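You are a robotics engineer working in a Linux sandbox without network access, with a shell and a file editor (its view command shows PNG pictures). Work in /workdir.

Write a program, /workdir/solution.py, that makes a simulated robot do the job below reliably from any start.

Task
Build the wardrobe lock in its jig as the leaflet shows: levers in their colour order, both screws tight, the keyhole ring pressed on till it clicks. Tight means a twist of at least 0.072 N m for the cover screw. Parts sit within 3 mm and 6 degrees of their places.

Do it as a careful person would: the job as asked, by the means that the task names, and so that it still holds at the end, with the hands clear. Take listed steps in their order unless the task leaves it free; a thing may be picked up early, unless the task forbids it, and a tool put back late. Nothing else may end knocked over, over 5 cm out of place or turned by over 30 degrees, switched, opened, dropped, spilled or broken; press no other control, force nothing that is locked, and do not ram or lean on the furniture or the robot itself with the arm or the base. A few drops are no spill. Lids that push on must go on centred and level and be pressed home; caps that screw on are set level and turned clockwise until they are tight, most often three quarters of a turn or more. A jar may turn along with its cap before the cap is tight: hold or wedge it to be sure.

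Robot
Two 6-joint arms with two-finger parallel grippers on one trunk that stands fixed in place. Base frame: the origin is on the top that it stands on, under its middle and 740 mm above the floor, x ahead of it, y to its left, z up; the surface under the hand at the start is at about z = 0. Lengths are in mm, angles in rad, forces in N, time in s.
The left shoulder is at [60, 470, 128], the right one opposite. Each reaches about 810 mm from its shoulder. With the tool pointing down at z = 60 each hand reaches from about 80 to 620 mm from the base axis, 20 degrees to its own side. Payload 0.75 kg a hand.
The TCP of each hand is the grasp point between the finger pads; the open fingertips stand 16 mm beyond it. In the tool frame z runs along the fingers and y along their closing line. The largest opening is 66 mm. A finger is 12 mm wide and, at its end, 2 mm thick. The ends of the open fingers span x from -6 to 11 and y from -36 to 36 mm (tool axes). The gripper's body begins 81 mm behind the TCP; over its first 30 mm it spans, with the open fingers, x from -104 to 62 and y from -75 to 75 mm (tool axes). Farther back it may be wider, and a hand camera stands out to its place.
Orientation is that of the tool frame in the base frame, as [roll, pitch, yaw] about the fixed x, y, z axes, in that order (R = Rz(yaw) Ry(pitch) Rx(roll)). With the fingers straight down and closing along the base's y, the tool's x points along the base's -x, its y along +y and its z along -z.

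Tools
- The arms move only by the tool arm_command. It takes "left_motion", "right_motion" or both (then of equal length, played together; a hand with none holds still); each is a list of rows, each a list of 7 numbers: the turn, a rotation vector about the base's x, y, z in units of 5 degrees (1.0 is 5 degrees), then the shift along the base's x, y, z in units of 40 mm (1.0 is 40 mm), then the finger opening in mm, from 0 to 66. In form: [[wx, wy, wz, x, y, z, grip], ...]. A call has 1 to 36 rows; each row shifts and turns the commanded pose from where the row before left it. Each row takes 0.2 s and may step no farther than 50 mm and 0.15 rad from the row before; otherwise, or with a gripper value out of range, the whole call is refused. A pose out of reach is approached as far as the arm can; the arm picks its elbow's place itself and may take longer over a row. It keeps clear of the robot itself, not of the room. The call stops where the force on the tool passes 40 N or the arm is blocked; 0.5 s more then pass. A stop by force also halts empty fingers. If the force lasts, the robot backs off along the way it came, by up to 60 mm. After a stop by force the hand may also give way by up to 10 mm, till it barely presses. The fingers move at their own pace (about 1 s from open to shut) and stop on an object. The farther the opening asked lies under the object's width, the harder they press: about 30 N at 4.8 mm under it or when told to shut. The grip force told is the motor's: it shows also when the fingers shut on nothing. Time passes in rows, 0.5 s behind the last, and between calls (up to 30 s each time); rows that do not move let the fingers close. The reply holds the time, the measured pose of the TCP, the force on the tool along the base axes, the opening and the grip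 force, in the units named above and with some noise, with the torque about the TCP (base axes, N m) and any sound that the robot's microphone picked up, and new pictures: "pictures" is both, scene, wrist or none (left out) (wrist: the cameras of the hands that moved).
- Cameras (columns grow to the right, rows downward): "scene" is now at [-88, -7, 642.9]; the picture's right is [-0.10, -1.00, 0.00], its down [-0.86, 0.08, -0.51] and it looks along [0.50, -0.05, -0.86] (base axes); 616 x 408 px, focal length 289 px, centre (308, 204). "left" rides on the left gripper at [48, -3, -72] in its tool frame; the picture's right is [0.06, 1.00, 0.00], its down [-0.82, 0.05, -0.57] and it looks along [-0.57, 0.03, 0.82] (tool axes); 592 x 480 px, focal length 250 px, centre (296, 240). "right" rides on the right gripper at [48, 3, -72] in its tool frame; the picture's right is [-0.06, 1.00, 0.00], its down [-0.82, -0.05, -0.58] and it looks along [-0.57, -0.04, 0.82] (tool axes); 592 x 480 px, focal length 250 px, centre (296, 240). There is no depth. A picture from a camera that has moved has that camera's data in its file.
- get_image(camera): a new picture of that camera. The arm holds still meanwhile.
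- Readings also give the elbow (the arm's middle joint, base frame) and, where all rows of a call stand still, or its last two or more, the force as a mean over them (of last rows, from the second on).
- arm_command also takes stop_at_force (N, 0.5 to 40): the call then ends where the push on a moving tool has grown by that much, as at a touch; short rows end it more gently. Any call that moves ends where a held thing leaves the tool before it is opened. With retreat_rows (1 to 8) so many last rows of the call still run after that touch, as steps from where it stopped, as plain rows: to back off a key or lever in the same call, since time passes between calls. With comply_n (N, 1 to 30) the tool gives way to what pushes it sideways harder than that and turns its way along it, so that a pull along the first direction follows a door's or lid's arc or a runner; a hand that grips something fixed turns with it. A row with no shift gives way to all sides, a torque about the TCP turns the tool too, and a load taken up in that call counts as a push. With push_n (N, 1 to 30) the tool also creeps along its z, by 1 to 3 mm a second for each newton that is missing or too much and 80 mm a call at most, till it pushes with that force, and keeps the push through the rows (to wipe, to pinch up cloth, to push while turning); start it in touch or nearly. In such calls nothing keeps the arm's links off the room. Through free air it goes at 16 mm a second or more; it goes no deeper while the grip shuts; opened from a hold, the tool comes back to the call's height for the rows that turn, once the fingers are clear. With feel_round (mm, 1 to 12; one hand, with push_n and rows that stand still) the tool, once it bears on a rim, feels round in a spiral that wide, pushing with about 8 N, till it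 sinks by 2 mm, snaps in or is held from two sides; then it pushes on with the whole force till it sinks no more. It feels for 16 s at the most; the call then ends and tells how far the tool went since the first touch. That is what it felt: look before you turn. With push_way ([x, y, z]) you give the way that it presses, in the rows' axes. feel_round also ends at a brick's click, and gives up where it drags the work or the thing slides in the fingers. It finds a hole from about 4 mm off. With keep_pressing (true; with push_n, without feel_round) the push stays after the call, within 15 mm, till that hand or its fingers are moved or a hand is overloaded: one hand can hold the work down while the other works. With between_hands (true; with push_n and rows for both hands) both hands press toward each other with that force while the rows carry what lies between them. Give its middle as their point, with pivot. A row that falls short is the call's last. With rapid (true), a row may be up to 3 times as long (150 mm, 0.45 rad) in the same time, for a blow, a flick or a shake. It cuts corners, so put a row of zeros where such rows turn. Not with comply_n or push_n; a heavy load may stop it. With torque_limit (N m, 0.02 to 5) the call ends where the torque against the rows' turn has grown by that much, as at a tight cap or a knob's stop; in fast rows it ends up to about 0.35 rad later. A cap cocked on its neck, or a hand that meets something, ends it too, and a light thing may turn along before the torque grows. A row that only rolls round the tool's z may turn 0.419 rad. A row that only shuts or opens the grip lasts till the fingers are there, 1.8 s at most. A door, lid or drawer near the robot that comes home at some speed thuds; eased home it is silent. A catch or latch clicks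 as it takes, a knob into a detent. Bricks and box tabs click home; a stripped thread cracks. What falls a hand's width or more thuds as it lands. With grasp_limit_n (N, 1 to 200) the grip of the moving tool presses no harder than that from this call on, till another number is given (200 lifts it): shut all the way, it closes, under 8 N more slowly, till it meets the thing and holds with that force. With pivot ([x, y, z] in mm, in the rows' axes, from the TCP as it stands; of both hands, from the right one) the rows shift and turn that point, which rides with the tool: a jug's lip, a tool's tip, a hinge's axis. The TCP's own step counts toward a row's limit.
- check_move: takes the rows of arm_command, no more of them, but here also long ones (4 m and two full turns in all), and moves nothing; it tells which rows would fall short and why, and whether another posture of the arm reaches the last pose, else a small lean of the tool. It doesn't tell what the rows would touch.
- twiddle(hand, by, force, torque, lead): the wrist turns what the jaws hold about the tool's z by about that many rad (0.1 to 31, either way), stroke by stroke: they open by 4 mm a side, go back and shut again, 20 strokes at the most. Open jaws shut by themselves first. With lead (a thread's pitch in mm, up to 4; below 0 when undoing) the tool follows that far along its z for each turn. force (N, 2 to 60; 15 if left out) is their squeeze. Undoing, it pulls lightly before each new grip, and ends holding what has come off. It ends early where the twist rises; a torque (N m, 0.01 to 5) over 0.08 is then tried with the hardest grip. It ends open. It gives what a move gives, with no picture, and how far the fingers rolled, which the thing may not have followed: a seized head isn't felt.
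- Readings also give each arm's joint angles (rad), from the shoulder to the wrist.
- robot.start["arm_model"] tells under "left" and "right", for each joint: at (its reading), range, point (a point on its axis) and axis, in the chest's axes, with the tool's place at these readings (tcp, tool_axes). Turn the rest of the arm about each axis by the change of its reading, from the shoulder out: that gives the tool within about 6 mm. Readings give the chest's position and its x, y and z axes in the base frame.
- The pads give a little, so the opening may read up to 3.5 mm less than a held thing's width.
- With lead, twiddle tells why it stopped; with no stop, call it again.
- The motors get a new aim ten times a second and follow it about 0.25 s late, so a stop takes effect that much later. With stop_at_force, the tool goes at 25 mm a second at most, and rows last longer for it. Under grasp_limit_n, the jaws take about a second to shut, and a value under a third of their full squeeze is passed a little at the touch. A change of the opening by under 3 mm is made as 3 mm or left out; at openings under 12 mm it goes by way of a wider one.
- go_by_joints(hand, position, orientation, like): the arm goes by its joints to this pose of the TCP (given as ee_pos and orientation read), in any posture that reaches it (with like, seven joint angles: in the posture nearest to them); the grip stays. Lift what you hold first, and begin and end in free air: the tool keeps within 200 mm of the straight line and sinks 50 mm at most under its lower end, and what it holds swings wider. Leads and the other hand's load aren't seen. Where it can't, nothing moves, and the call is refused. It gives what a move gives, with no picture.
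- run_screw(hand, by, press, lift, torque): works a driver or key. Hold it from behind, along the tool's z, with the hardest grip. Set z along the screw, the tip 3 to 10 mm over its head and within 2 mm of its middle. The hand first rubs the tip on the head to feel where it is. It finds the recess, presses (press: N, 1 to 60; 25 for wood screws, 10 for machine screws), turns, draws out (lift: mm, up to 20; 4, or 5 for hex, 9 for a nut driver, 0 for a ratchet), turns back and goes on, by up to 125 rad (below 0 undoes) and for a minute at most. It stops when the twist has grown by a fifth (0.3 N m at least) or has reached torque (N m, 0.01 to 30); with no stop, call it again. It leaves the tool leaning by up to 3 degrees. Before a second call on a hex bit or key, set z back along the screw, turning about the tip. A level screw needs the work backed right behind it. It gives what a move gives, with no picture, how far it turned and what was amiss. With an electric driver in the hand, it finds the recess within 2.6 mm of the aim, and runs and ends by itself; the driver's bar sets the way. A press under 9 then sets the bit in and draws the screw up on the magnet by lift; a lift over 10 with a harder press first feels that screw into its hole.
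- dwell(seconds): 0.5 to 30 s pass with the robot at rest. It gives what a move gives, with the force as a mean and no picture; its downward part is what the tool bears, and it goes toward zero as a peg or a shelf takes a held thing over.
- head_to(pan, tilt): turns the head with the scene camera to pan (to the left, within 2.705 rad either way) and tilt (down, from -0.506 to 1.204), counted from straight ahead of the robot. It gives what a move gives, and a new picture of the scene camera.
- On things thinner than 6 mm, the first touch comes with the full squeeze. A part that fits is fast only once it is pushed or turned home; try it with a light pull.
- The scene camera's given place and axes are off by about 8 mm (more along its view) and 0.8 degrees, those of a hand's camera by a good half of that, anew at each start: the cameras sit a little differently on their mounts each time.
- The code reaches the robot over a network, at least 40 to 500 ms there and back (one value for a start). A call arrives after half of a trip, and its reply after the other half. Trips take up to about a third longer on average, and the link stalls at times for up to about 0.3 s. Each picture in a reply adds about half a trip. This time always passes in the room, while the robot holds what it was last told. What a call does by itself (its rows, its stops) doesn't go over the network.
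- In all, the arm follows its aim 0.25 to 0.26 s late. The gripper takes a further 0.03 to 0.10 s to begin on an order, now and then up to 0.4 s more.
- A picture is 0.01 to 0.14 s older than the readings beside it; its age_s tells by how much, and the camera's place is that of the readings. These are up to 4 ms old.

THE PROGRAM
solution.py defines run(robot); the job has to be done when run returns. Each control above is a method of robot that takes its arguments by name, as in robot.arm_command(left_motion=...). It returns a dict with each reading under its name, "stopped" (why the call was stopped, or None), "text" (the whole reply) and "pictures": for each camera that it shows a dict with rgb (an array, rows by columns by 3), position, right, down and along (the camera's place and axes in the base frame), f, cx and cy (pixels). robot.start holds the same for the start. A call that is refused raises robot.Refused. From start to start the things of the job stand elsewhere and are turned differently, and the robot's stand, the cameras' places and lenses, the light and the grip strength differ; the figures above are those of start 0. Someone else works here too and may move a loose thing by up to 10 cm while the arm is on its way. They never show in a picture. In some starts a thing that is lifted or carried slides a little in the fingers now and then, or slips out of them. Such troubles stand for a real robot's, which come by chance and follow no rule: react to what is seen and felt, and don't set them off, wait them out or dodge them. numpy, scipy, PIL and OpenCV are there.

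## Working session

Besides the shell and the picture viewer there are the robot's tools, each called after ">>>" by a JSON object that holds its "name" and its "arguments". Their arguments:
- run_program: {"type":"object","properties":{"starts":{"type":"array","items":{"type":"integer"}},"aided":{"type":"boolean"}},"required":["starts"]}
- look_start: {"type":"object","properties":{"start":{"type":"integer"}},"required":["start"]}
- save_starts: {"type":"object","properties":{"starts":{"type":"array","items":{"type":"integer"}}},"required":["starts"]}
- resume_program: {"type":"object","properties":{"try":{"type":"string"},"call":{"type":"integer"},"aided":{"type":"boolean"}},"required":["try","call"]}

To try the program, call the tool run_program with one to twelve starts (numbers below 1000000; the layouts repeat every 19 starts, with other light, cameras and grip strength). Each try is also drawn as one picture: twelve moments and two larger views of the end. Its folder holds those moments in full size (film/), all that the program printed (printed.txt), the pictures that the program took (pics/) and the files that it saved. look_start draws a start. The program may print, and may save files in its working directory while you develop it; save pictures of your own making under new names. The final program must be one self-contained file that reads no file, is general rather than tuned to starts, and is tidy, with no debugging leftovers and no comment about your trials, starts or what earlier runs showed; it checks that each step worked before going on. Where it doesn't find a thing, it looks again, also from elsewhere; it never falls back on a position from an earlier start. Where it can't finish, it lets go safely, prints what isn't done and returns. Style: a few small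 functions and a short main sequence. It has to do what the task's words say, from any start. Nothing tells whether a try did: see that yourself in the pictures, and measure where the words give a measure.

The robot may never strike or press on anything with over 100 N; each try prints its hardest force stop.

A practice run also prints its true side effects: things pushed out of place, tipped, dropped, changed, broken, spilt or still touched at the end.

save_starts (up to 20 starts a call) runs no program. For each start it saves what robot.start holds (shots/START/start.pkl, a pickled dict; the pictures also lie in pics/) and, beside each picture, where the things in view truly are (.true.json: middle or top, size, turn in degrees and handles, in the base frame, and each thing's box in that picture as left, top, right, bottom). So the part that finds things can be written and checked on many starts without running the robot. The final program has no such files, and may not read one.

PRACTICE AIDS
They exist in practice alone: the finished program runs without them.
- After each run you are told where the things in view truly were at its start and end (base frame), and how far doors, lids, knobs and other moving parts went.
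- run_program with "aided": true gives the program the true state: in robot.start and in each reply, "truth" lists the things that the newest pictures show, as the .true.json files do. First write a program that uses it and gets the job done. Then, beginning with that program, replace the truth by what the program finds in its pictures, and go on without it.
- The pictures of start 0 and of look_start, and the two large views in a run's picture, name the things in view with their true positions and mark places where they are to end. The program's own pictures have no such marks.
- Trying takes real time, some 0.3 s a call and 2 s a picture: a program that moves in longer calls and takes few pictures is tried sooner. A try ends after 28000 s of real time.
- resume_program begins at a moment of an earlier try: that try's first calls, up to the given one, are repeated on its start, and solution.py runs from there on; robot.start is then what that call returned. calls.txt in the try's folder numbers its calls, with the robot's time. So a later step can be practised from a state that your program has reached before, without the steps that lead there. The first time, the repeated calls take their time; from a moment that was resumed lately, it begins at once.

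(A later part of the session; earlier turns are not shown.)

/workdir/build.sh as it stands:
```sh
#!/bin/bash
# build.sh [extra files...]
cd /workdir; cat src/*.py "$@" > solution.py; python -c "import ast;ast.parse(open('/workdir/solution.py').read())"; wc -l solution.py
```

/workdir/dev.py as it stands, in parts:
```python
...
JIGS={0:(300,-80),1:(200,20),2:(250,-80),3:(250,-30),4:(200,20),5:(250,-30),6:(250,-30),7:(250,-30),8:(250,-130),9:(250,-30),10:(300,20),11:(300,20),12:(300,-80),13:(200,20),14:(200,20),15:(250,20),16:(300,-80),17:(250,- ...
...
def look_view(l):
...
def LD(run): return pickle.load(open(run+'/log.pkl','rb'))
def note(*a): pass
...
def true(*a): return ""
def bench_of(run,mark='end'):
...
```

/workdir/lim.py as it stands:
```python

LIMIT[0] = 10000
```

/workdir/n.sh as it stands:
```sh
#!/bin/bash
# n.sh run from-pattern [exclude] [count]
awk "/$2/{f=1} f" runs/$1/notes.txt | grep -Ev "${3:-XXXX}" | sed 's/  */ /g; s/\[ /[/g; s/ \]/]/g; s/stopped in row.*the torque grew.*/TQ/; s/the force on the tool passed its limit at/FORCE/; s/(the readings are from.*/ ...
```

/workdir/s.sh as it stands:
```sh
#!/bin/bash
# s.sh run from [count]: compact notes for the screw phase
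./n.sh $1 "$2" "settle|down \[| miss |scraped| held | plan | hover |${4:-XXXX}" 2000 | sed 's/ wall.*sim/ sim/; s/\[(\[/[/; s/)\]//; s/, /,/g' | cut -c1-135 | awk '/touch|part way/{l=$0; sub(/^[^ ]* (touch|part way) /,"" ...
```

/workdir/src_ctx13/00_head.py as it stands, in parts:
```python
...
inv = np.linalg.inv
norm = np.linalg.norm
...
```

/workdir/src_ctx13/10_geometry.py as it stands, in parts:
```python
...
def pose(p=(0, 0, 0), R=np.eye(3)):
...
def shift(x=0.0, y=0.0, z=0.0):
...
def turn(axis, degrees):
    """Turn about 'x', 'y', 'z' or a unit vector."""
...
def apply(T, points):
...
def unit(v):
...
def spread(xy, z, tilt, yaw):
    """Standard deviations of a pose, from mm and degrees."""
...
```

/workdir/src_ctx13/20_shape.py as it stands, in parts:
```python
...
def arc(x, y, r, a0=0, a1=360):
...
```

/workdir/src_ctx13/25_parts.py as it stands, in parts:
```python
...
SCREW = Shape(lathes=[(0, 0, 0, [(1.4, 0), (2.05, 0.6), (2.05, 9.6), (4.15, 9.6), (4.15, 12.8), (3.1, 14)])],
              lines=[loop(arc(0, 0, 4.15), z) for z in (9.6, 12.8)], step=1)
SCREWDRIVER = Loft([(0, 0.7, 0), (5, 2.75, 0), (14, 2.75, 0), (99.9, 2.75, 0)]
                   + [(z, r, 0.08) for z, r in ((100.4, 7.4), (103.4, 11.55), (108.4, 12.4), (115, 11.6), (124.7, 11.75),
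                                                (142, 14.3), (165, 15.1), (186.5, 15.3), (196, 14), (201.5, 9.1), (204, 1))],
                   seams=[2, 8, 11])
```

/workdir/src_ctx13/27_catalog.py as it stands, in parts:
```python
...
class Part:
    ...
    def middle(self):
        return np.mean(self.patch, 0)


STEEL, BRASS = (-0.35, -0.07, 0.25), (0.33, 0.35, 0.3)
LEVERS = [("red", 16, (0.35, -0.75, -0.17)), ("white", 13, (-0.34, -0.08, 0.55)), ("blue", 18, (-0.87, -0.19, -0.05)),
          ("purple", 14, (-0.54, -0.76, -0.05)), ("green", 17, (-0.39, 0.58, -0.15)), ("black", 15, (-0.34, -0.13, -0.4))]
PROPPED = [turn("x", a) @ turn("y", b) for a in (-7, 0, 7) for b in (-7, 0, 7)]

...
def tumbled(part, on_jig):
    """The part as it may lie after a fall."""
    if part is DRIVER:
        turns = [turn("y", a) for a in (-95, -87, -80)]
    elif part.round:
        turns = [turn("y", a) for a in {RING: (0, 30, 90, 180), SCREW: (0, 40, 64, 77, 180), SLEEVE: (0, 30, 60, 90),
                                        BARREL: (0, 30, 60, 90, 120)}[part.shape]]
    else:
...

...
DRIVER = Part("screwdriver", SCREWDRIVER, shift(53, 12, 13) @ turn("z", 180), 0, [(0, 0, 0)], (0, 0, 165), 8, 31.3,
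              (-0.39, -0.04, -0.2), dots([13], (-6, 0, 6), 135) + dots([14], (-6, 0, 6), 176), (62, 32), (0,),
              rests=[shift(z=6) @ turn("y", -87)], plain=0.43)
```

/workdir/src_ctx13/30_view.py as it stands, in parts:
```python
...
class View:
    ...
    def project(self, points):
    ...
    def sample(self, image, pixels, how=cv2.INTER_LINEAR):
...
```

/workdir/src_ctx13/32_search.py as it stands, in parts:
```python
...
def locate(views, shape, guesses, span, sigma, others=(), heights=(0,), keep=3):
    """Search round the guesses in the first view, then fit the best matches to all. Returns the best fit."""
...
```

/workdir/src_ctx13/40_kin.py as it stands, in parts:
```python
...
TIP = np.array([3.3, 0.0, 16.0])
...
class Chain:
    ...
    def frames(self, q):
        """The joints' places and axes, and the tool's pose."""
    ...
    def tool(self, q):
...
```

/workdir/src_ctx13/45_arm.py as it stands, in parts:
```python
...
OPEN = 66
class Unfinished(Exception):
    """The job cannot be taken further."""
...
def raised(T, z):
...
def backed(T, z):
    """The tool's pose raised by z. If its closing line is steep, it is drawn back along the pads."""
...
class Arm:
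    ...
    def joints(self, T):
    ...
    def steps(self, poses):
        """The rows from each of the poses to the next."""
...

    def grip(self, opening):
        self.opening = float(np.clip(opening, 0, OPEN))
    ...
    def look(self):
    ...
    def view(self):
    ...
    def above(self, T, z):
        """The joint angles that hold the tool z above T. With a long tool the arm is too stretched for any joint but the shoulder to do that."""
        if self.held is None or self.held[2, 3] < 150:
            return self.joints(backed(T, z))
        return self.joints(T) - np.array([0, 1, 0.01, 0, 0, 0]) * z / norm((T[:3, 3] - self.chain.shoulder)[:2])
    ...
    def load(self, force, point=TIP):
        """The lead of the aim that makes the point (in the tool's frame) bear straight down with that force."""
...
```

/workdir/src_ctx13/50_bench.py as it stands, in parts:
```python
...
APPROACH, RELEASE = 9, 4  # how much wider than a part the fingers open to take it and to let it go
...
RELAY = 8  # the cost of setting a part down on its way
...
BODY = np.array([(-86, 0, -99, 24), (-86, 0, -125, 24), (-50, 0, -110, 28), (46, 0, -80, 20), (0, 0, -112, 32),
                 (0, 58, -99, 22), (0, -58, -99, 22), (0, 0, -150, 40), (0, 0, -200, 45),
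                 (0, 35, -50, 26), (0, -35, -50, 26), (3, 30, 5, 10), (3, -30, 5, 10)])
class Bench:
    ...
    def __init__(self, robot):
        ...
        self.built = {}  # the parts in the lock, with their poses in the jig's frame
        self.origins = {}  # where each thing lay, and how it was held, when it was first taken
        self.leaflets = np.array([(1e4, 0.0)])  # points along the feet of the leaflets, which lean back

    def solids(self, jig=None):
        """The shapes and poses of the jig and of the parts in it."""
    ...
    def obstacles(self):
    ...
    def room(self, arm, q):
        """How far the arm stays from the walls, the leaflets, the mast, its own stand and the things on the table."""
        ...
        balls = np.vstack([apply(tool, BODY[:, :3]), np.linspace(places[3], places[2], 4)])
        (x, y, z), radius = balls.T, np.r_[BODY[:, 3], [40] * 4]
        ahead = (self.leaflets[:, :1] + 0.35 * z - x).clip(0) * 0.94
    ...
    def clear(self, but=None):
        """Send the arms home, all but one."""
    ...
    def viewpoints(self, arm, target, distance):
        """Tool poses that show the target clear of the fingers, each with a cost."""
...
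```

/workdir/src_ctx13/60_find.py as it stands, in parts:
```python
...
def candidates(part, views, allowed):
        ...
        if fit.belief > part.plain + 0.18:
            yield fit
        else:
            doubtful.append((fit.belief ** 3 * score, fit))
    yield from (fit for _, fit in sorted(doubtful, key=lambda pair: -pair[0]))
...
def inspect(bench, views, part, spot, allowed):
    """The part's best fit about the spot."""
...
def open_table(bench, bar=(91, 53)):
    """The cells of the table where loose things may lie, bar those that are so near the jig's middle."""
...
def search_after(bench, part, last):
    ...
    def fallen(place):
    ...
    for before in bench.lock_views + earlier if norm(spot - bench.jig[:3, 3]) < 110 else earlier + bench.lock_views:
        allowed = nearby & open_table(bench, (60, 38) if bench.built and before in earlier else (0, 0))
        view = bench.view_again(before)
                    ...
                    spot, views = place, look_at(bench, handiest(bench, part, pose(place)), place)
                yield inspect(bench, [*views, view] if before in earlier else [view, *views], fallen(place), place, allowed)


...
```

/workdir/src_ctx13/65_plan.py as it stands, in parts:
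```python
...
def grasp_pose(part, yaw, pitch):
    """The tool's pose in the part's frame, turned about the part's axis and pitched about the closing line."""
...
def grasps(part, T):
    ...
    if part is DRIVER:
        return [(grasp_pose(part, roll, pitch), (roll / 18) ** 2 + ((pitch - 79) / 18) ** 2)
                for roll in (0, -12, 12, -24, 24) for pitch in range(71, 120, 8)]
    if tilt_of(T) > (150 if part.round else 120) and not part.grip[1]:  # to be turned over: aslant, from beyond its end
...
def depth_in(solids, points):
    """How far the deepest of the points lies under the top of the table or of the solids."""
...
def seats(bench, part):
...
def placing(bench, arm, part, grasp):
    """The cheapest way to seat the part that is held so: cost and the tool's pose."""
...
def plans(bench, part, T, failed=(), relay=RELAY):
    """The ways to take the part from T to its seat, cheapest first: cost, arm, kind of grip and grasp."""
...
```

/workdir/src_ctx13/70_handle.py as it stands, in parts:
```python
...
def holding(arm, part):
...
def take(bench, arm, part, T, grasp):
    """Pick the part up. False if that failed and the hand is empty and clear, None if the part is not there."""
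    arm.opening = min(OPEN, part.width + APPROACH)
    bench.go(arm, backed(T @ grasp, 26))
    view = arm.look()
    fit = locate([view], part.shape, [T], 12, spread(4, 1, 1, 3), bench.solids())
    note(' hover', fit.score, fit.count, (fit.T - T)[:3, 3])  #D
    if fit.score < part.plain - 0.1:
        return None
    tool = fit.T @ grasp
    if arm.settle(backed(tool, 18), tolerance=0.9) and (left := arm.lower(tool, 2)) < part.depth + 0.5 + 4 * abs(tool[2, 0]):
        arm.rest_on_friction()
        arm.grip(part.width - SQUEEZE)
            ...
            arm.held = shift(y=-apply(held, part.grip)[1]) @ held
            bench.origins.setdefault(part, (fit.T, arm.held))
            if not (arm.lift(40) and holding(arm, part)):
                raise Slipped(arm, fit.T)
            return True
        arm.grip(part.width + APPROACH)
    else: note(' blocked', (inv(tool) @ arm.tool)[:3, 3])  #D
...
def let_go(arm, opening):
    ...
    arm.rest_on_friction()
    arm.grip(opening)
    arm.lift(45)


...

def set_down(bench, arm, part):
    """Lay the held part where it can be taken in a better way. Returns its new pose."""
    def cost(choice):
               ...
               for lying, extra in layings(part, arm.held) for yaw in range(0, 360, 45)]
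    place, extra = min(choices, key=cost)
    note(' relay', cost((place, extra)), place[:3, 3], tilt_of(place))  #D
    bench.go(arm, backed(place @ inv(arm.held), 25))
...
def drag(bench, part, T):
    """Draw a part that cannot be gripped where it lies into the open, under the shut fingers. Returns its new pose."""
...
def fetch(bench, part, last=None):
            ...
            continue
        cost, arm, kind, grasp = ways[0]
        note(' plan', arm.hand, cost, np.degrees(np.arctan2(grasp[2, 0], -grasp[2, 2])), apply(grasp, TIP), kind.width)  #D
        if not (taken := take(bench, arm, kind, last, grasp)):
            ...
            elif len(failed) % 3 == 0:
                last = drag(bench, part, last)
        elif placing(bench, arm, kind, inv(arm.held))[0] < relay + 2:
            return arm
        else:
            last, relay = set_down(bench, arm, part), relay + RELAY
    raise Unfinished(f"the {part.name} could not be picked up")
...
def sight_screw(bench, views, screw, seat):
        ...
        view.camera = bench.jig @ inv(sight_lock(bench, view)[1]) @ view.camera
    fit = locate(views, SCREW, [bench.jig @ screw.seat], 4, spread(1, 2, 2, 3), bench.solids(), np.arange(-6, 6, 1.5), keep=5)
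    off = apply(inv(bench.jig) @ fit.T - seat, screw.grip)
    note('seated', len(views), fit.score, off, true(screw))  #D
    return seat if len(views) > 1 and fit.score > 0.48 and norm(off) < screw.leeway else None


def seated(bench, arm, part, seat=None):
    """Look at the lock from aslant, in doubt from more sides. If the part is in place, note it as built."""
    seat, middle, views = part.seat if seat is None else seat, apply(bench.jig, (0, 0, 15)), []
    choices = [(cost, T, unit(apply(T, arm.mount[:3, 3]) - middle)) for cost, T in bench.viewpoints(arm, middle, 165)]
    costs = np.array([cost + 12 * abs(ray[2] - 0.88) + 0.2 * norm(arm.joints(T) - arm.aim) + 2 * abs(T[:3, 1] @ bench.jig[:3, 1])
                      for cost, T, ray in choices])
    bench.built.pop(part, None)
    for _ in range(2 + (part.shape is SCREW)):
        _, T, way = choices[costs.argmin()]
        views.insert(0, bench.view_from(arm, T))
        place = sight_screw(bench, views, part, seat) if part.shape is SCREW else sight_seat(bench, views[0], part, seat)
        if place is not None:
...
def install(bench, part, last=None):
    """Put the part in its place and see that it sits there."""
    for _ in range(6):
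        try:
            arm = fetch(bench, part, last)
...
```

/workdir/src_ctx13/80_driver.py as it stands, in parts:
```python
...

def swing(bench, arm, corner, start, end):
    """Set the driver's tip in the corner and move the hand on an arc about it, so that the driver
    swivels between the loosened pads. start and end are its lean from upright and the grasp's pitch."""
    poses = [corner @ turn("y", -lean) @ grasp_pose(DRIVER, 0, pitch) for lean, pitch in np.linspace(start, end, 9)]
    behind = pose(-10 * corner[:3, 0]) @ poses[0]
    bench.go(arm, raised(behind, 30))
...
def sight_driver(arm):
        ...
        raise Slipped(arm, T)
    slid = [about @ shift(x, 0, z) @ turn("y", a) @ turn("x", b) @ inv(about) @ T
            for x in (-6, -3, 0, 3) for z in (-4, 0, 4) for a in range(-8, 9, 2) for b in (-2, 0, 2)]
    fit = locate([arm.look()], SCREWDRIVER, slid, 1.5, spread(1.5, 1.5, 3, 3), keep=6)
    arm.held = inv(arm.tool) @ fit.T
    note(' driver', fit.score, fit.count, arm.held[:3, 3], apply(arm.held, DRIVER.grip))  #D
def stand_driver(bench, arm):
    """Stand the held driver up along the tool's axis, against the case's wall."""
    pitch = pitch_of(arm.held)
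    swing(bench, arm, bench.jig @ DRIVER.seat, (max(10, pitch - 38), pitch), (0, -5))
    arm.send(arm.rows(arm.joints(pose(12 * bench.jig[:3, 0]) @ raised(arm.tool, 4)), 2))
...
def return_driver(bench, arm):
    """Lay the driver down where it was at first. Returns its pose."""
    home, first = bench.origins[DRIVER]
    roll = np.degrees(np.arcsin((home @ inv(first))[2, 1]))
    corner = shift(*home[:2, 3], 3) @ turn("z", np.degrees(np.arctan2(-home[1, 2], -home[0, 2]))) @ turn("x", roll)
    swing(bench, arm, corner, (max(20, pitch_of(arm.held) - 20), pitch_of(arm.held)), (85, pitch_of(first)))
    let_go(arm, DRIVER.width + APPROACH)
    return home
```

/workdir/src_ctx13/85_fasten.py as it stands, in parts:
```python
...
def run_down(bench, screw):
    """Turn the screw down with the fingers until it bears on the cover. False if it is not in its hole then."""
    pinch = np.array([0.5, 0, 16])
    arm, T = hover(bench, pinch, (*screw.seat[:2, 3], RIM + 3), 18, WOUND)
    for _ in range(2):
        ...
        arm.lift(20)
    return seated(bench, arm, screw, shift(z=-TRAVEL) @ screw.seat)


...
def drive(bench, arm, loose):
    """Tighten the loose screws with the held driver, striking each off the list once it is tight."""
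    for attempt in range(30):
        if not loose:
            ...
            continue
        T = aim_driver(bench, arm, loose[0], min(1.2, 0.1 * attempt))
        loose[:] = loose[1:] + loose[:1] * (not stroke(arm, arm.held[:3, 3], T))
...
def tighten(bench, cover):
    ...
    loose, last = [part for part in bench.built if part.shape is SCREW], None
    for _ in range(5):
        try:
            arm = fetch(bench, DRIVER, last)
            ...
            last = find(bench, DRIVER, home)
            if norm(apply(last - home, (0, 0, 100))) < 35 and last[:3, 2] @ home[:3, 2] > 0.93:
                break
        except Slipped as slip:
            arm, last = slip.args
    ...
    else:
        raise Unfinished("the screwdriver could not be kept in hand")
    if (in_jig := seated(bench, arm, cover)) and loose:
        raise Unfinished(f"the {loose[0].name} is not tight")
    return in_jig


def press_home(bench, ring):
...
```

```bash
cd /workdir && ./s.sh 072_start32 "done cover secured" 40 "XXX" | cut -c1-300 | awk '/done first screw/{print; exit} {print}'; ./n.sh 072_start32 "stroke 0" "XXX" 8
```

```text
437/102 ==== done cover secured sim 1073
441/104 inspect first screw False 0.50 tilt 74.97 [9.6 2.3 9.3] 
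445/106 inspect first screw False 0.50 tilt 74.98 [11.8 -3.5 0.4] 
473/117 inspect first screw False 0.68 tilt 74.95 [12. 0.3 -1.] 
484/118 blocked [1.2 -1.9 -6.4]
489/120 refit first screw 0.54 tilt 77.16 [12.2 -3. 1.5] [71,6,4],57,75
499/121 grip -0.99 12.70 [4.2 -1.4 0.2]
507/123 refit first screw 0.63 tilt 77.05 [11.7 0.6 -0.1] [267,72,4],6,75),([66,13,4],148,76
513/124 !! arm_command None ["left hand out of reach,: row 1 (row 1: the arm would meet the robot's body; short by 3.0 mm and 0.0 rad)"
513/124 blocked [2.7 -4. -18.3]
518/126 refit first screw 0.51 tilt 77.10 [12.2 -3. 1.3] [267,72,4],6,75),([66,13,4],148,76
522/127 again 109 3458
522/127 change 0.63 [76. 8. 14.5]
522/127 inspect first screw True 0.40 tilt 82.97 [9. -10.9 5.9] [66,13,4],148,76
522/127 change 0.23 [14. -54. 14.5]
527/129 inspect first screw True 0.25 tilt 71.69 [-41.8 -43.5 1.] [66,13,4],148,76
531/130 again 111 2029
531/130 change 0.54 [86. 10. 14.5]
536/132 inspect first screw True 0.54 tilt 171.19 [11.2 -4.1 0.6] [66,13,4],148,76
545/133 grip 3.28 8.10 [1.1 -0.6 -3.1]
546/133 relay 80.36 [99.4 79.4 14.3] 173.70
558/135 refit first screw 0.12 tilt 179.71 [-24.4 65.3 2.1] [267,72,4],6,75),([131,3,4],62,75
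561/136 again 113 3278
561/136 change 0.73 [136. 4. 14.5]
566/138 inspect first screw True 0.52 tilt 73.94 [11.9 0.1 -2.] [267,72,4],6,75),([131,3,4],62,75
576/139 grip 2.65 7.80 [-2. -1. -1.5]
T593: -2.40 3.71; [-2.1 -3.] 0.05; [-2.1 2.5] -0.05; [-0.9 -2.2] 0.27; [-0.9 2.8] 0.13; T619: -1 3.67; [-0.2 -2.9] 0.11; [-0.7 3.1] 0.28; [-0.2 -0.2] 2.38; [0. 1.4] 2.20; [0.5 -0.6] 4.62; 
649/142 seated 1 0.59 [-0.9 0.1 1.3] [267,72,4],6,75),([185,-21,37],-169,0
651/143 seated 2 0.55 [-0.3 -0.6 -0.1] [267,72,4],6,75),([185,-21,37],-169,0
651/143 ==== done first screw sim 1594
891/172 stroke 0 [([185, 61, 32], -170, 0), ([185, -21, 32], 165, 0)]
892/172 !! arm_command stopped in row 32 (right hand): the arm was blocked (upper arm on something outside); the commanded pose is now the measured one []
893/172 !! arm_command stopped in row 3 (right hand): the arm was blocked (upper arm on something outside); the commanded pose is now the measured one []
894/172 swung [-1.9 -1.4 -9.6 -0.5 -0.6 0.1] 31.60
902/174 refit screwdriver 0.57 tilt 86.33 [12. 0.1 -5.2] [([177, -329, 15], -16, 0)]
904/175 seated 0.89 off 1.26 askew 0.64 False [([202, 20, 34], -90, 0)]
904/175 ==== done cover secured wall 3503 cpu 141 sim 2201
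904/175 ==== done tight wall 3503 cpu 141 sim 2201
```

```bash
cd /workdir && cat > t.py <<'E'
from dev import *
for run in ['072_start32','072_start33','072_start20','072_start23','072_start24','069_start34']:
    b,L,P=bench_of(run); arm=b.arms[0]
    R=[]
    for m in L['moves']:
        if m[1]!='right': continue
        q=m[4]; places,_,tool=arm.chain.frames(q+arm.offsets)
        R.append((places[2][1]-b.jig[1,3],m[0],q,places[2],b.room(arm,q),m[5]))
    print(run,b.jig[:3,3])
    for r in sorted(R,key=lambda r:r[0])[:4]: print('  %.0f'%r[0],r[1],r[2],r[3],'%.0f'%r[4],r[5])
b,L,P=bench_of('072_start32'); arm=b.arms[0]
for m in L['moves']:
    if 890<=m[0]<=896: q=m[4]; places,_,tool=arm.chain.frames(q+arm.offsets); print(m[0],m[1],q,places[2],tool[:3,3],b.room(arm,q),m[5])
E
python t.py; cat runs/072_start32/printed.txt | tail -5; grep -n "^89[0-4]" runs/072_start32/calls.txt | cut -c1-200
```

```text
072_start32 [215.15  20.58  11.88]
  -534 892 [ 1.1  -0.35  2.   -0.43  1.65  1.3 ] [  37.7  -513.04  430.02] 11 [-1.4, -3.1, -7.9]
  -533 893 [ 1.1  -0.35  2.05 -0.42  1.59  1.34] [  38.05 -512.66  430.1 ] 12 [-3.0, -2.7, -6.7]
  -527 898 [ 1.01 -0.33  2.39  0.06  1.39  1.2 ] [  37.13 -506.17  430.88] 18 [0.6, 0.4, -8.2]
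  -506 835 [ 1.05 -0.25  2.46  0.05  1.25  1.22] [  50.97 -485.69  433.35] 22 [-0.9, 0.7, -9.7]
072_start33 [202.23  19.27  12.23]
  -485 404 [ 0.12 -0.09  1.64  0.05  1.62  0.12] [  90.91 -466.15  432.4 ] 59 [11.9, 1.5, 3.6]
  -485 1 [ 0.15 -0.1   1.67  0.02  1.58  0.15] [  87.66 -465.91  432.71] 60 [11.8, 2.8, 5.7]
  -485 575 [ 0.16 -0.1   1.71  0.    1.54  0.15] [  89.2  -465.39  432.56] 60 [6.5, 1.5, -2.4]
  -484 444 [ 0.16 -0.1   1.7  -0.    1.55  0.15] [  89.51 -465.18  432.53] 61 [11.9, 2.5, 2.9]
072_start20 [200.71  18.11  11.83]
  -494 74 [ 1.61 -0.2   2.39 -0.43  0.99 -1.18] [  60.01 -475.76  433.69] 51 [-0.7, 0.5, -12.6]
  -487 66 [ 1.61 -0.18  2.42 -0.45  0.92 -1.16] [  59.87 -468.39  433.73] 58 [-0.8, 0.8, 7.1]
  -485 1 [ 0.15 -0.1   1.67  0.01  1.58  0.15] [  87.28 -466.81  432.49] 60 [13.4, 2.4, 5.7]
  -485 451 [ 0.17 -0.1   1.65  0.03  1.59  0.15] [  85.85 -466.44  432.61] 60 [13.6, 1.7, 4.5]
072_start23 [205.5   20.66  11.94]
  -509 413 [ 0.98 -0.27  1.91  0.16  1.88  0.47] [  47.6  -488.52  433.12] 36 [-0.8, 1.2, 5.1]
  -492 977 [ 0.67 -0.2   1.95 -0.31  1.09  0.72] [  57.87 -471.61  433.92] 53 [-1.7, -0.3, 0.9]
  -488 978 [ 0.67 -0.18  2.04 -0.32  0.97  0.75] [  62.87 -467.66  433.9 ] 57 [-2.0, -0.8, 3.3]
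  -487 822 [ 0.13 -0.1   1.65  0.04  1.6   0.12] [  87.53 -466.29  432.65] 58 [12.7, 2.0, 5.9]
072_start24 [251.5  -30.34  11.84]
  -472 771 [ 0.97 -0.32  2.42 -0.08  1.4   0.96] [  38.51 -501.98  431.44] 24 [1.7, 0.7, -8.0]
  -472 701 [ 0.78 -0.34  2.45  0.    1.39  0.72] [  27.98 -501.91  430.53] 15 [1.8, 1.6, -9.7]
  -471 746 [ 0.51 -0.4   2.37  0.13  1.54  0.43] [   5.83 -501.18  427.46] 15 [2.0, 0.2, -8.8]
  -467 729 [ 0.52 -0.37  2.35  0.13  1.57  0.44] [  12.91 -497.47  429.01] 16 [1.3, 0.6, -8.7]
069_start34 [257.05  19.98  12.4 ]
  -487 51 [ 0.13 -0.1   1.65  0.05  1.62  0.12] [  86.83 -466.72  432.67] 58 [12.8, 3.5, 5.7]
  -486 1 [ 0.15 -0.1   1.66  0.02  1.59  0.15] [  88.97 -465.84  432.46] 59 [12.4, 3.4, 5.6]
  -485 680 [ 0.16 -0.09  1.69 -0.    1.56  0.16] [  90.33 -465.28  432.32] 60 [12.5, 2.2, 3.7]
  -485 141 [ 0.16 -0.09  1.69 -0.    1.56  0.17] [  90.62 -465.18  432.29] 60 [12.4, 3.5, 3.0]
890 right [ 1.31  0.67  0.55 -0.    1.91 -2.03] [ 119.53 -245.12  326.75] [192.43  44.91 228.68] 60.11780446813458 [4.6, 15.7, 2.7]
892 right [ 1.1  -0.35  2.   -0.43  1.65  1.3 ] [  37.7  -513.04  430.02] [ 237.83 -297.43  222.43] 11.380419061284215 [-1.4, -3.1, -7.9]
893 right [ 1.1  -0.35  2.05 -0.42  1.59  1.34] [  38.05 -512.66  430.1 ] [ 236.66 -296.1   205.85] 11.760289493995288 [-3.0, -2.7, -6.7]
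894 right [ 1.01 -0.17  2.49  0.08  1.14  1.18] [  64.7  -462.4   433.77] [ 138.67 -310.05   33.45] 25.436400559676684 [-1.9, 2.4, 6.9]
895 right [ 1.01 -0.16  2.5   0.08  1.13  1.18] [  64.84 -462.22  433.76] [ 138.81 -310.87   32.55] 24.840020429829565 [1.9, 2.3, 4.8]
896 right [ 1.01 -0.19  2.49  0.08  1.16  1.18] [  61.39 -467.69  433.89] [ 138.28 -312.8    38.65] 23.515415303132528 [-1.8, 1.0, -10.7]
Done: the lock is built, both screws are tight and the keyhole ring has clicked.
cpu 147 looks 185 calls 950
890:890 2162.5 s arm_command
891:891 2162.8 s get_image
892:892 2170.1 s arm_command
893:893 2171.4 s arm_command
894:894 2179.4 s arm_command
```

```bash
cd /workdir && cat sub.py && cat > t.py <<'E'
from sub import sub
sub('src/50_bench.py','np.r_[BODY[:, 3], [40] * 4]','np.r_[BODY[:, 3], 40, 40, 45, 55]')
sub('src/50_bench.py','''        self.origins = {}  # where each thing lay, and how it was held, when it was first taken
''','''        self.driver_home = None  # where the driver lay, and how it was held, when it was first taken for use
''')
sub('src/45_arm.py','''        if self.held is None or self.held[2, 3] < 150:
''','''        if self.held is None or self.held[2, 3] < 150 or self.joints(T)[2] > 1.7:
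''')
sub('src/45_arm.py','''    def grip(self, opening):''','''    def admits(self, T, opening):
        """Whether the robot would let the tool down to T, and a little round it, without meeting itself."""
        way = [backed(T, 40)] + [shift(x, y) @ T for x, y in arc(0, 0, 3)[:-1:4]]
        rows = [row[:6] + [opening] for row in self.steps([self.chain.tool(q) for q in [self.aim, *map(self.joints, way)]])]
        return "robot's body" not in self.robot.check_move(**{self.hand + "_motion": rows})["text"]

    def grip(self, opening):''')
sub('src/65_plan.py','''        return [(grasp_pose(part, roll, pitch), (roll / 18) ** 2 + ((pitch - 79) / 18) ** 2)
                for roll in (0, -12, 12, -24, 24) for pitch in range(71, 120, 8)]''','''        return [(shift(z=z) @ grasp_pose(part, roll, best + pitch), (roll / 18) ** 2 + (pitch / 18) ** 2)
                for z, best in ((0, 79), (-30, 95)) for roll in (0, -12, 12, -24, 24) for pitch in (-8, 0, 8, 16)]''')
sub('src/65_plan.py','''    if part is DRIVER:
        return 0 if arm is bench.arms[0] else np.inf, None
    best = np.inf, None
    for seat in seats(bench, part) if norm(apply(grasp, TIP) - part.grip) < part.depth + 7 and not part.grip[1] else ():
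''','''    best, usual = (np.inf, None), norm(apply(grasp, TIP) - part.grip) < part.depth + 7 and not part.grip[1]
    if part is DRIVER:
        return 0 if usual and arm is bench.arms[0] else np.inf, None
    for seat in seats(bench, part) if usual else ():
''')
sub('src/70_handle.py','''            bench.origins.setdefault(part, (fit.T, arm.held))
''','''            if part is DRIVER and not bench.driver_home and placing(bench, arm, part, grasp)[0] == 0:
                bench.driver_home = fit.T, arm.held
''')
sub('src/70_handle.py','''def set_down(bench, arm, part):
    """Lay the held part where it can be taken in a better way. Returns its new pose."""''','''def set_down(bench, arm, part, source=None):
    """Lay the held part where it can be taken in a better way, the driver close to its source. Returns its new pose."""''')
sub('src/70_handle.py','''    place, extra = min(choices, key=cost)
''','''    if part is DRIVER and not bench.driver_home:
        choices = [(shift(x, y) @ source, 0) for x, y in arc(0, 0, 33)]
    place, extra = min(choices, key=cost)
''')
sub('src/70_handle.py','set_down(bench, arm, part), relay + RELAY','set_down(bench, arm, part, last), relay + RELAY')
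sub('src/70_handle.py','''        cost, arm, kind, grasp = ways[0]
''','''        cost, arm, kind, grasp = next((way for way in ways if way[1].admits(last @ way[3], way[2].opening)), ways[0])
''')
sub('src/70_handle.py','''                last = drag(bench, part, last)
''','''                mistaken += [last] * (len(failed) % 6 == 0)  # what will not be moved is not the part
                last = drag(bench, part, last)
''')
sub('src/70_handle.py','arm.opening = min(OPEN, part.width + APPROACH)','arm.opening = part.opening')
sub('src/70_handle.py','        arm.grip(part.width + APPROACH)','        arm.grip(part.opening)')
sub('src/27_catalog.py','''        return np.mean(self.patch, 0)
''','''        return np.mean(self.patch, 0)

    @property
    def opening(self):
        """How wide the fingers open to take it."""
        return min(OPEN, self.width + APPROACH)
''')
sub('src/80_driver.py','bench.origins[DRIVER]','bench.driver_home')
sub('src/80_driver.py','DRIVER.width + APPROACH','DRIVER.opening')
sub('src/80_driver.py','''    slid = [about @ shift(x, 0, z) @ turn("y", a) @ turn("x", b) @ inv(about) @ T
            for x in (-6, -3, 0, 3) for z in (-4, 0, 4) for a in range(-8, 9, 2) for b in (-2, 0, 2)]
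    fit = locate([arm.look()], SCREWDRIVER, slid, 1.5, spread(1.5, 1.5, 3, 3), keep=6)
''','''    view = arm.look()
    for swivels in (range(-8, 9, 2), range(-120, 121, 3)):
        slid = [about @ shift(x, 0, z) @ turn("y", a) @ turn("x", b) @ inv(about) @ T
                for x in (-6, -3, 0, 3) for z in (-4, 0, 4) for a in swivels for b in (-2, 0, 2)]
        fit = locate([view], SCREWDRIVER, slid, 1.5, spread(1.5, 1.5, 3, 3), keep=6)
        if fit.score > DRIVER.plain:
            break
''')
sub('src/80_driver.py','(max(10, pitch - 38), pitch)','(np.clip(pitch - 38, 10, 57), pitch)')
sub('src/70_handle.py','''    for _ in range(6):
        try:''','''    for _ in range(9):
        try:''')
E
python t.py; cat > tdrv.py <<'E'
from dev import *
D={0:(287,-436,-20),1:(195,-336,6),2:(322,-453,20),3:(378,-397,26),4:(336,-294,3),5:(226,-372,6),6:(233,-387,-8),7:(353,-401,30),8:(312,-512,32),9:(436,-352,-2),10:(468,-328,-6),11:(251,-364,7),12:(303,-406,2),13:(177,-329,-14),14:(157,-326,-9),15:(334,-354,-5),16:(337,-426,-6),17:(284,-487,32),18:(254,-358,23)}
b,L,P=bench_of('072_start24'); arm=b.arms[0]; arm.offsets*=0; lf=b.leaflets-b.jig[:2,3]
for k,(x,y,a) in D.items():
    b.jig[:2,3]=JIGS[k]; b.leaflets=lf+JIGS[k]
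    T=shift(x,y)@turn('z',a)@shift(102)@DRIVER.rests[0]
    def desc(T):
        c,ar,_,g=plans(b,DRIVER,T)[0]; first=inv(g)
        roll=np.degrees(np.arcsin((T@g)[2,1]))
        corner=shift(*T[:2,3],3)@turn("z",np.degrees(np.arctan2(-T[1,2],-T[0,2])))@turn("x",roll)
        poses=[corner@turn("y",-lean)@grasp_pose(DRIVER,0,p) for lean,p in np.linspace((20,3),(85,pitch_of(first)),9)]
        arm.held=inv(grasp_pose(DRIVER,0,3)); behind=pose(-10*corner[:3,0])@poses[0]
        Q=[arm.above(raised(behind,30),32)]+[arm.joints(p) for p in poses[::2]]; arm.held=None
        return '%.1f z%.0f p%.0f r%.0f room %s sh %.2f el %.2f'%(c,apply(g,TIP)[2],pitch_of(first),roll,[int(b.room(arm,q)) for q in Q],min(q[1] for q in Q),Q[1][2])
    s=desc(T)
    if k in(1,5,6,14):
        T2=min((shift(x,y)@T for x,y in arc(0,0,33)),key=lambda T:min(p[0] for p in plans(b,DRIVER,T,relay=25))+depth_in(b.obstacles(),apply(T,SCREWDRIVER.points)))
        s+=' -> %s '%(T2-T)[:2,3].round()+desc(T2)
    print(k,s)
E
python tdrv.py
```

```text
def sub(f,a,b,n=1):
    f='/workdir/'+f
    s=open(f).read(); assert a in s,(f,a); open(f,'w').write(s.replace(a,b,n))
0 2.3 z166 p95 r-12 room [112, 119, 93, 73, 59, 51] sh -0.34 el 2.13
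1 4.6 z165 p87 r-24 room [47, 54, 45, 42, 40, 21] sh -0.19 el 2.08 -> [13. 30.] 2.3 z166 p95 r-12 room [7, 23, 16, 17, 33, 46] sh -0.31 el 2.11
2 1.8 z166 p95 r0 room [113, 122, 92, 70, 58, 59] sh -0.39 el 2.14
3 0.5 z165 p87 r0 room [91, 95, 91, 90, 93, 64] sh -0.19 el 1.94
4 0.4 z165 p87 r0 room [45, 54, 46, 45, 56, 64] sh -0.17 el 1.93
5 5.7 z166 p95 r-24 room [78, 87, 79, 58, 35, 18] sh -0.24 el 2.14 -> [23. 23.] 2.5 z166 p95 r-12 room [52, 66, 58, 58, 53, 46] sh -0.36 el 2.15
6 5.0 z165 p87 r-24 room [91, 98, 86, 60, 37, 20] sh -0.21 el 2.10 -> [23. 23.] 2.3 z166 p95 r-12 room [62, 74, 68, 67, 54, 47] sh -0.33 el 2.12
7 1.0 z165 p87 r0 room [85, 89, 86, 86, 88, 64] sh -0.27 el 2.02
8 1.3 z165 p87 r12 room [83, 89, 79, 75, 75, 62] sh -0.21 el 2.00
9 0.0 z163 p79 r0 room [107, 85, 105, 110, 101, 58] sh -0.02 el 1.68
10 0.0 z163 p79 r0 room [72, 82, 78, 77, 81, 58] sh 0.12 el 1.51
11 3.8 z165 p87 r-24 room [43, 52, 41, 36, 43, 39] sh -0.21 el 2.08
12 2.2 z166 p95 r-12 room [117, 126, 96, 73, 58, 54] sh -0.33 el 2.12
13 3.2 z165 p87 r-24 room [68, 71, 68, 68, 55, 35] sh -0.10 el 2.01Traceback (most recent call last):
  File "/workdir/tdrv.py", line 17, in <module>
    T2=min((shift(x,y)@T for x,y in arc(0,0,33)),key=lambda T:min(p[0] for p in plans(b,DRIVER,T,relay=25))+depth_in(b.obstacles(),apply(T,SCREWDRIVER.points)))
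  File "/workdir/tdrv.py", line 17, in <lambda>
    T2=min((shift(x,y)@T for x,y in arc(0,0,33)),key=lambda T:min(p[0] for p in plans(b,DRIVER,T,relay=25))+depth_in(b.obstacles(),apply(T,SCREWDRIVER.points)))
                                                              ~~~^^^^^^^^^^^^^^^^^^^^^^^^^^^^^^^^^^^^^^^^^^
ValueError: min() iterable argument is empty
```

```bash
cd /workdir && cat > t.py <<'E'
from sub import sub
sub('src/80_driver.py','''def swing(bench, arm, corner, start, end):
    """Set the driver's tip in the corner and move the hand on an arc about it, so that the driver
    swivels between the loosened pads. start and end are its lean from upright and the grasp's pitch."""
    poses = [corner @ turn("y", -lean) @ grasp_pose(DRIVER, 0, pitch) for lean, pitch in np.linspace(start, end, 9)]
''','''def stance(aside, lean, pitch):
    """The tool's pose about the driver's tip, from the driver's lean to the side and backward and the grasp's pitch."""
    return turn("x", aside) @ turn("y", -lean) @ grasp_pose(DRIVER, 0, pitch)


def swing(bench, arm, corner, start, end):
    """Set the driver's tip in the corner and go from one stance to another, so that the driver swivels between the loosened pads."""
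    poses = [corner @ stance(*angles) for angles in np.linspace(start, end, 9)]
''')
sub('src/80_driver.py','''    pitch = pitch_of(arm.held)
    swing(bench, arm, bench.jig @ DRIVER.seat, (np.clip(pitch - 38, 10, 57), pitch), (0, -5))''','''    pitch = pitch_of(arm.held)
    swing(bench, arm, bench.jig @ DRIVER.seat, (0, np.clip(pitch - 38, 10, 57), pitch), (0, 0, -5))''')
sub('src/80_driver.py','''    roll = np.degrees(np.arcsin((home @ inv(first))[2, 1]))
    corner = shift(*home[:2, 3], 3) @ turn("z", np.degrees(np.arctan2(-home[1, 2], -home[0, 2]))) @ turn("x", roll)
    swing(bench, arm, corner, (max(20, pitch_of(arm.held) - 20), pitch_of(arm.held)), (85, pitch_of(first)))
''','''    aside, pitch = np.degrees(np.arcsin((home @ inv(first))[2, 1])), pitch_of(arm.held)
    corner = shift(*home[:2, 3], 3) @ turn("z", np.degrees(np.arctan2(-home[1, 2], -home[0, 2])))

    def ease(start):
        return min(45, bench.room(arm, arm.above(corner @ stance(*start), 62))) - abs(start[0] - aside) / 10
    start = max(((a, max(20, pitch - 20), pitch) for a in range(-24, 25, 12)), key=ease)
    swing(bench, arm, corner, start, (aside, 85, pitch_of(first)))
''')
# screws
sub('src/70_handle.py','''    fit = locate(views, SCREW, [bench.jig @ screw.seat], 4, spread(1, 2, 2, 3), bench.solids(), np.arange(-6, 6, 1.5), keep=5)
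    off = apply(inv(bench.jig) @ fit.T - seat, screw.grip)
    note('seated', len(views), fit.score, off, true(screw))  #D
    return seat if len(views) > 1 and fit.score > 0.48 and norm(off) < screw.leeway else None
''','''
    def off(fit):
        return norm(apply(inv(bench.jig) @ fit.T - seat, screw.grip))
    fit = max((locate(views, SCREW, [bench.jig @ seat], span, spread(1, 2, 2, 3), bench.solids(), 1.5 * np.arange(-span, span + 1), keep=5)
               for span in (1, 4)), key=lambda fit: fit.score - 0.015 * off(fit))
    note('seated', len(views), fit.score, [off(fit)], true(screw))  #D
    return seat if len(views) > 1 and fit.score > 0.41 and off(fit) < screw.leeway else None
''')
sub('src/70_handle.py','''    seat, middle, views = part.seat if seat is None else seat, apply(bench.jig, (0, 0, 15)), []
    choices = [(cost, T, unit(apply(T, arm.mount[:3, 3]) - middle)) for cost, T in bench.viewpoints(arm, middle, 165)]
''','''    seat, small, views = part.seat if seat is None else seat, part.shape is SCREW, []
    middle = apply(bench.jig, apply(seat, part.middle) if small else (0, 0, 15))
    choices = [(cost, T, unit(apply(T, arm.mount[:3, 3]) - middle)) for cost, T in bench.viewpoints(arm, middle, 140 if small else 165)]
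''')
sub('src/70_handle.py','range(2 + (part.shape is SCREW))','range(2 + small)')
sub('src/70_handle.py','seat) if part.shape is SCREW else sight_seat','seat) if small else sight_seat')
sub('src/85_fasten.py','''    pinch = np.array([0.5, 0, 16])
''','''    pinch, pinched = np.array([0.5, 0, 16]), 0
''')
sub('src/85_fasten.py','''            arm.grip(opening)
''','''            arm.grip(opening)
            pinched += holding(arm, screw)
''')
sub('src/85_fasten.py','''    return seated(bench, arm, screw, shift(z=-TRAVEL) @ screw.seat)
''','''    bench.built[screw] = shift(z=-TRAVEL) @ screw.seat
    return pinched > 6 or seated(bench, arm, screw, bench.built[screw])
''')
# after a slip
sub('src/60_find.py','''        yield fit
    nearby, around''','''        yield fit
        yield inspect(bench, views, part, spot, open_table(bench))
    nearby, around''')
sub('src/60_find.py','(60, 38) if bench.built','(72, 38) if bench.built')
sub('src/60_find.py','''                yield inspect(bench, [*views, view] if before in earlier else [view, *views], fallen(place), place, allowed)
''','''                fit = inspect(bench, [*views, view] if before in earlier else [view, *views], fallen(place), place, allowed)
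                if view.sample(view.fresh, view.project(apply(fit.T, [part.patch]))).mean() > 0.3:
                    yield fit
''')
E
python t.py; grep -h spun runs/072*/notes.txt runs/069*/notes.txt | awk '{print $3}' | sort | uniq -c | tr '\n' ' '; cat > t.py <<'E'
from tseat import *
import dev
C=pickle.load(open('v/screwseat.pkl','rb'))
N=[]; dev.note=lambda *a:N.append('%.2f/%.1f'%(a[2],a[3][0]))
for c in C:
    b,p=bench(c); seat=shift(z=-TRAVEL*c['down'])@p.seat
    V=[look_view(l) for l in c['looks']]; N.clear()
    ok=[sight_screw(b,V[:n][::-1],p,seat) is not None for n in range(2,len(V)+1)]
    good=c['truth'] is not None and c['truth'][1]<5 and abs(c['truth'][0]-(32 if c['down'] else 37))<2
    if not good or not ok[0]: print(good,ok,c['run'],c['down'],c['truth'],N)
E
python t.py
```

```text
     10 0.00       1 5.90       1 6.60       2 7.20       2 7.30       8 7.40       3 7.50       5 7.60      16 7.70     104 7.80      13 7.90       3 8.00 True [False] 063_start0 True (32.0, 0) ['0.70/2.9']
True [False] 069_start29 False (37.0, 0) ['0.67/2.6']
True [False, False] 072_start19 False (37.0, 0) ['0.44/3.1', '0.45/2.7']
True [False, False] 072_start19 True (32.0, 0) ['0.50/3.2', '0.48/3.0']
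False [False, False] 072_start19 True (44.0, 12) ['0.12/6.7', '0.07/1.6']
False [False, False] 072_start23 False (38.0, 63) ['0.50/5.1', '0.41/2.7']
False [False, False] 072_start27 False (38.0, 62) ['0.36/1.2', '0.40/2.0']
False [False, False] 072_start33 False (37.0, 25) ['0.55/3.5', '0.53/3.7']
False [False, False] 072_start33 False (38.0, 25) ['0.54/3.8', '0.56/3.9']
True [False] 072_start33 True (32.0, 0) ['0.64/4.0']
```

```bash
cd /workdir && cat > t.py <<'E'
from dev import *
import dev
dev.note=lambda *a:print(*a)
for run,i in (('072_start24',181),('072_start24',182),('072_start23',183),('072_start23',184)):
    L=LD('runs/'+run); l=L['looks'][i]
    arm=SimpleNamespace(tool=l['tool'],held=shift(-3,0,-2)@inv(grasp_pose(DRIVER,0,0)),width=32,look=lambda:look_view(l))
    t=time.time(); sight_driver(arm); print(pitch_of(arm.held),time.time()-t)
E
python t.py; ./build.sh hooks.py lim.py
```

```text
 driver 0.5328999957172358 245 [-136.27   -0.32  -78.91] [ 1.48 -0.3  11.92]
123.40132718165951 4.8865966796875
 driver 0.556504035680623 244 [-137.34   -1.09  -77.6 ] [ 1.27 -0.32 11.9 ]
122.85108314717989 4.773210287094116
 driver 0.36683414130932235 251 [-15.06   5.28 167.6 ] [-8.53  1.7   2.77]
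2.2685868668135942 4.559468984603882
 driver 0.3809314149693804 244 [-13.26   5.03 167.33] [-6.48  1.62  2.51]
2.3534452255286613 4.631192445755005
2136 solution.py
```

```bash
cd /workdir && cat > t.py <<'E'
from sub import sub
sub('src/85_fasten.py','''    for _ in range(5):
        try:''','''    for _ in range(6):
        try:''')
sub('src/85_fasten.py','''            if norm(apply(last - home, (0, 0, 100))) < 35 and last[:3, 2] @ home[:3, 2] > 0.93:
                break
''','''            if not seated(bench, arm, cover):
                return False
            if not loose and norm(apply(last - home, (0, 0, 100))) < 16 and last[:3, 2] @ home[:3, 2] > 0.95:
                return True
''')
sub('src/85_fasten.py','''    else:
        raise Unfinished("the screwdriver could not be kept in hand")
    if (in_jig := seated(bench, arm, cover)) and loose:
        raise Unfinished(f"the {loose[0].name} is not tight")
    return in_jig
''','''    raise Unfinished(f"the {loose[0].name} is not tight" if loose else "the screwdriver is not back in its place")
''')
sub('src/85_fasten.py','for attempt in range(30):','for attempt in range(14):')
sub('src/85_fasten.py','min(1.2, 0.1 * attempt)','0.1 * attempt')
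E
python t.py; ./build.sh hooks.py lim.py; for r in runs/069* runs/072*; do grep -B1 "seated.*off" $r/notes.txt | grep "refit screwdriver" | sed 's/  */ /g'; done
```

```text
2134 solution.py
894/166 refit screwdriver 0.71 tilt 86.25 [-4. 1.4 -3.9] [([325, -451, 15], 19, 0)]
983/192 refit screwdriver 0.72 tilt 86.54 [-6. -4.9 -4.8] [([469, -327, 15], -8, 0)]
817/149 refit screwdriver 0.58 tilt 86.86 [ 0.8 -0.2 -3.1] [([332, -354, 15], -7, 0)]
917/169 refit screwdriver 0.72 tilt 87.42 [-5.3 -1.6 -5.2] [([284, -494, 15], 31, 22)]
811/160 refit screwdriver 0.69 tilt 86.91 [-1.2 -0.7 -4.1] [([376, -398, 15], 24, 0)]
987/202 refit screwdriver 0.59 tilt 87.10 [ 0.2 -0.8 -3. ] [([334, -292, 15], 1, 0)]
1454/259 refit screwdriver 0.58 tilt 86.66 [-2.6 -1. -2.1] [([233, -368, 15], 3, 0)]
1313/216 refit screwdriver 0.64 tilt 87.23 [ 9.5 2.4 -2.2] [([312, -518, 15], 32, 22)]
902/174 refit screwdriver 0.57 tilt 86.33 [12. 0.1 -5.2] [([177, -329, 15], -16, 0)]
```

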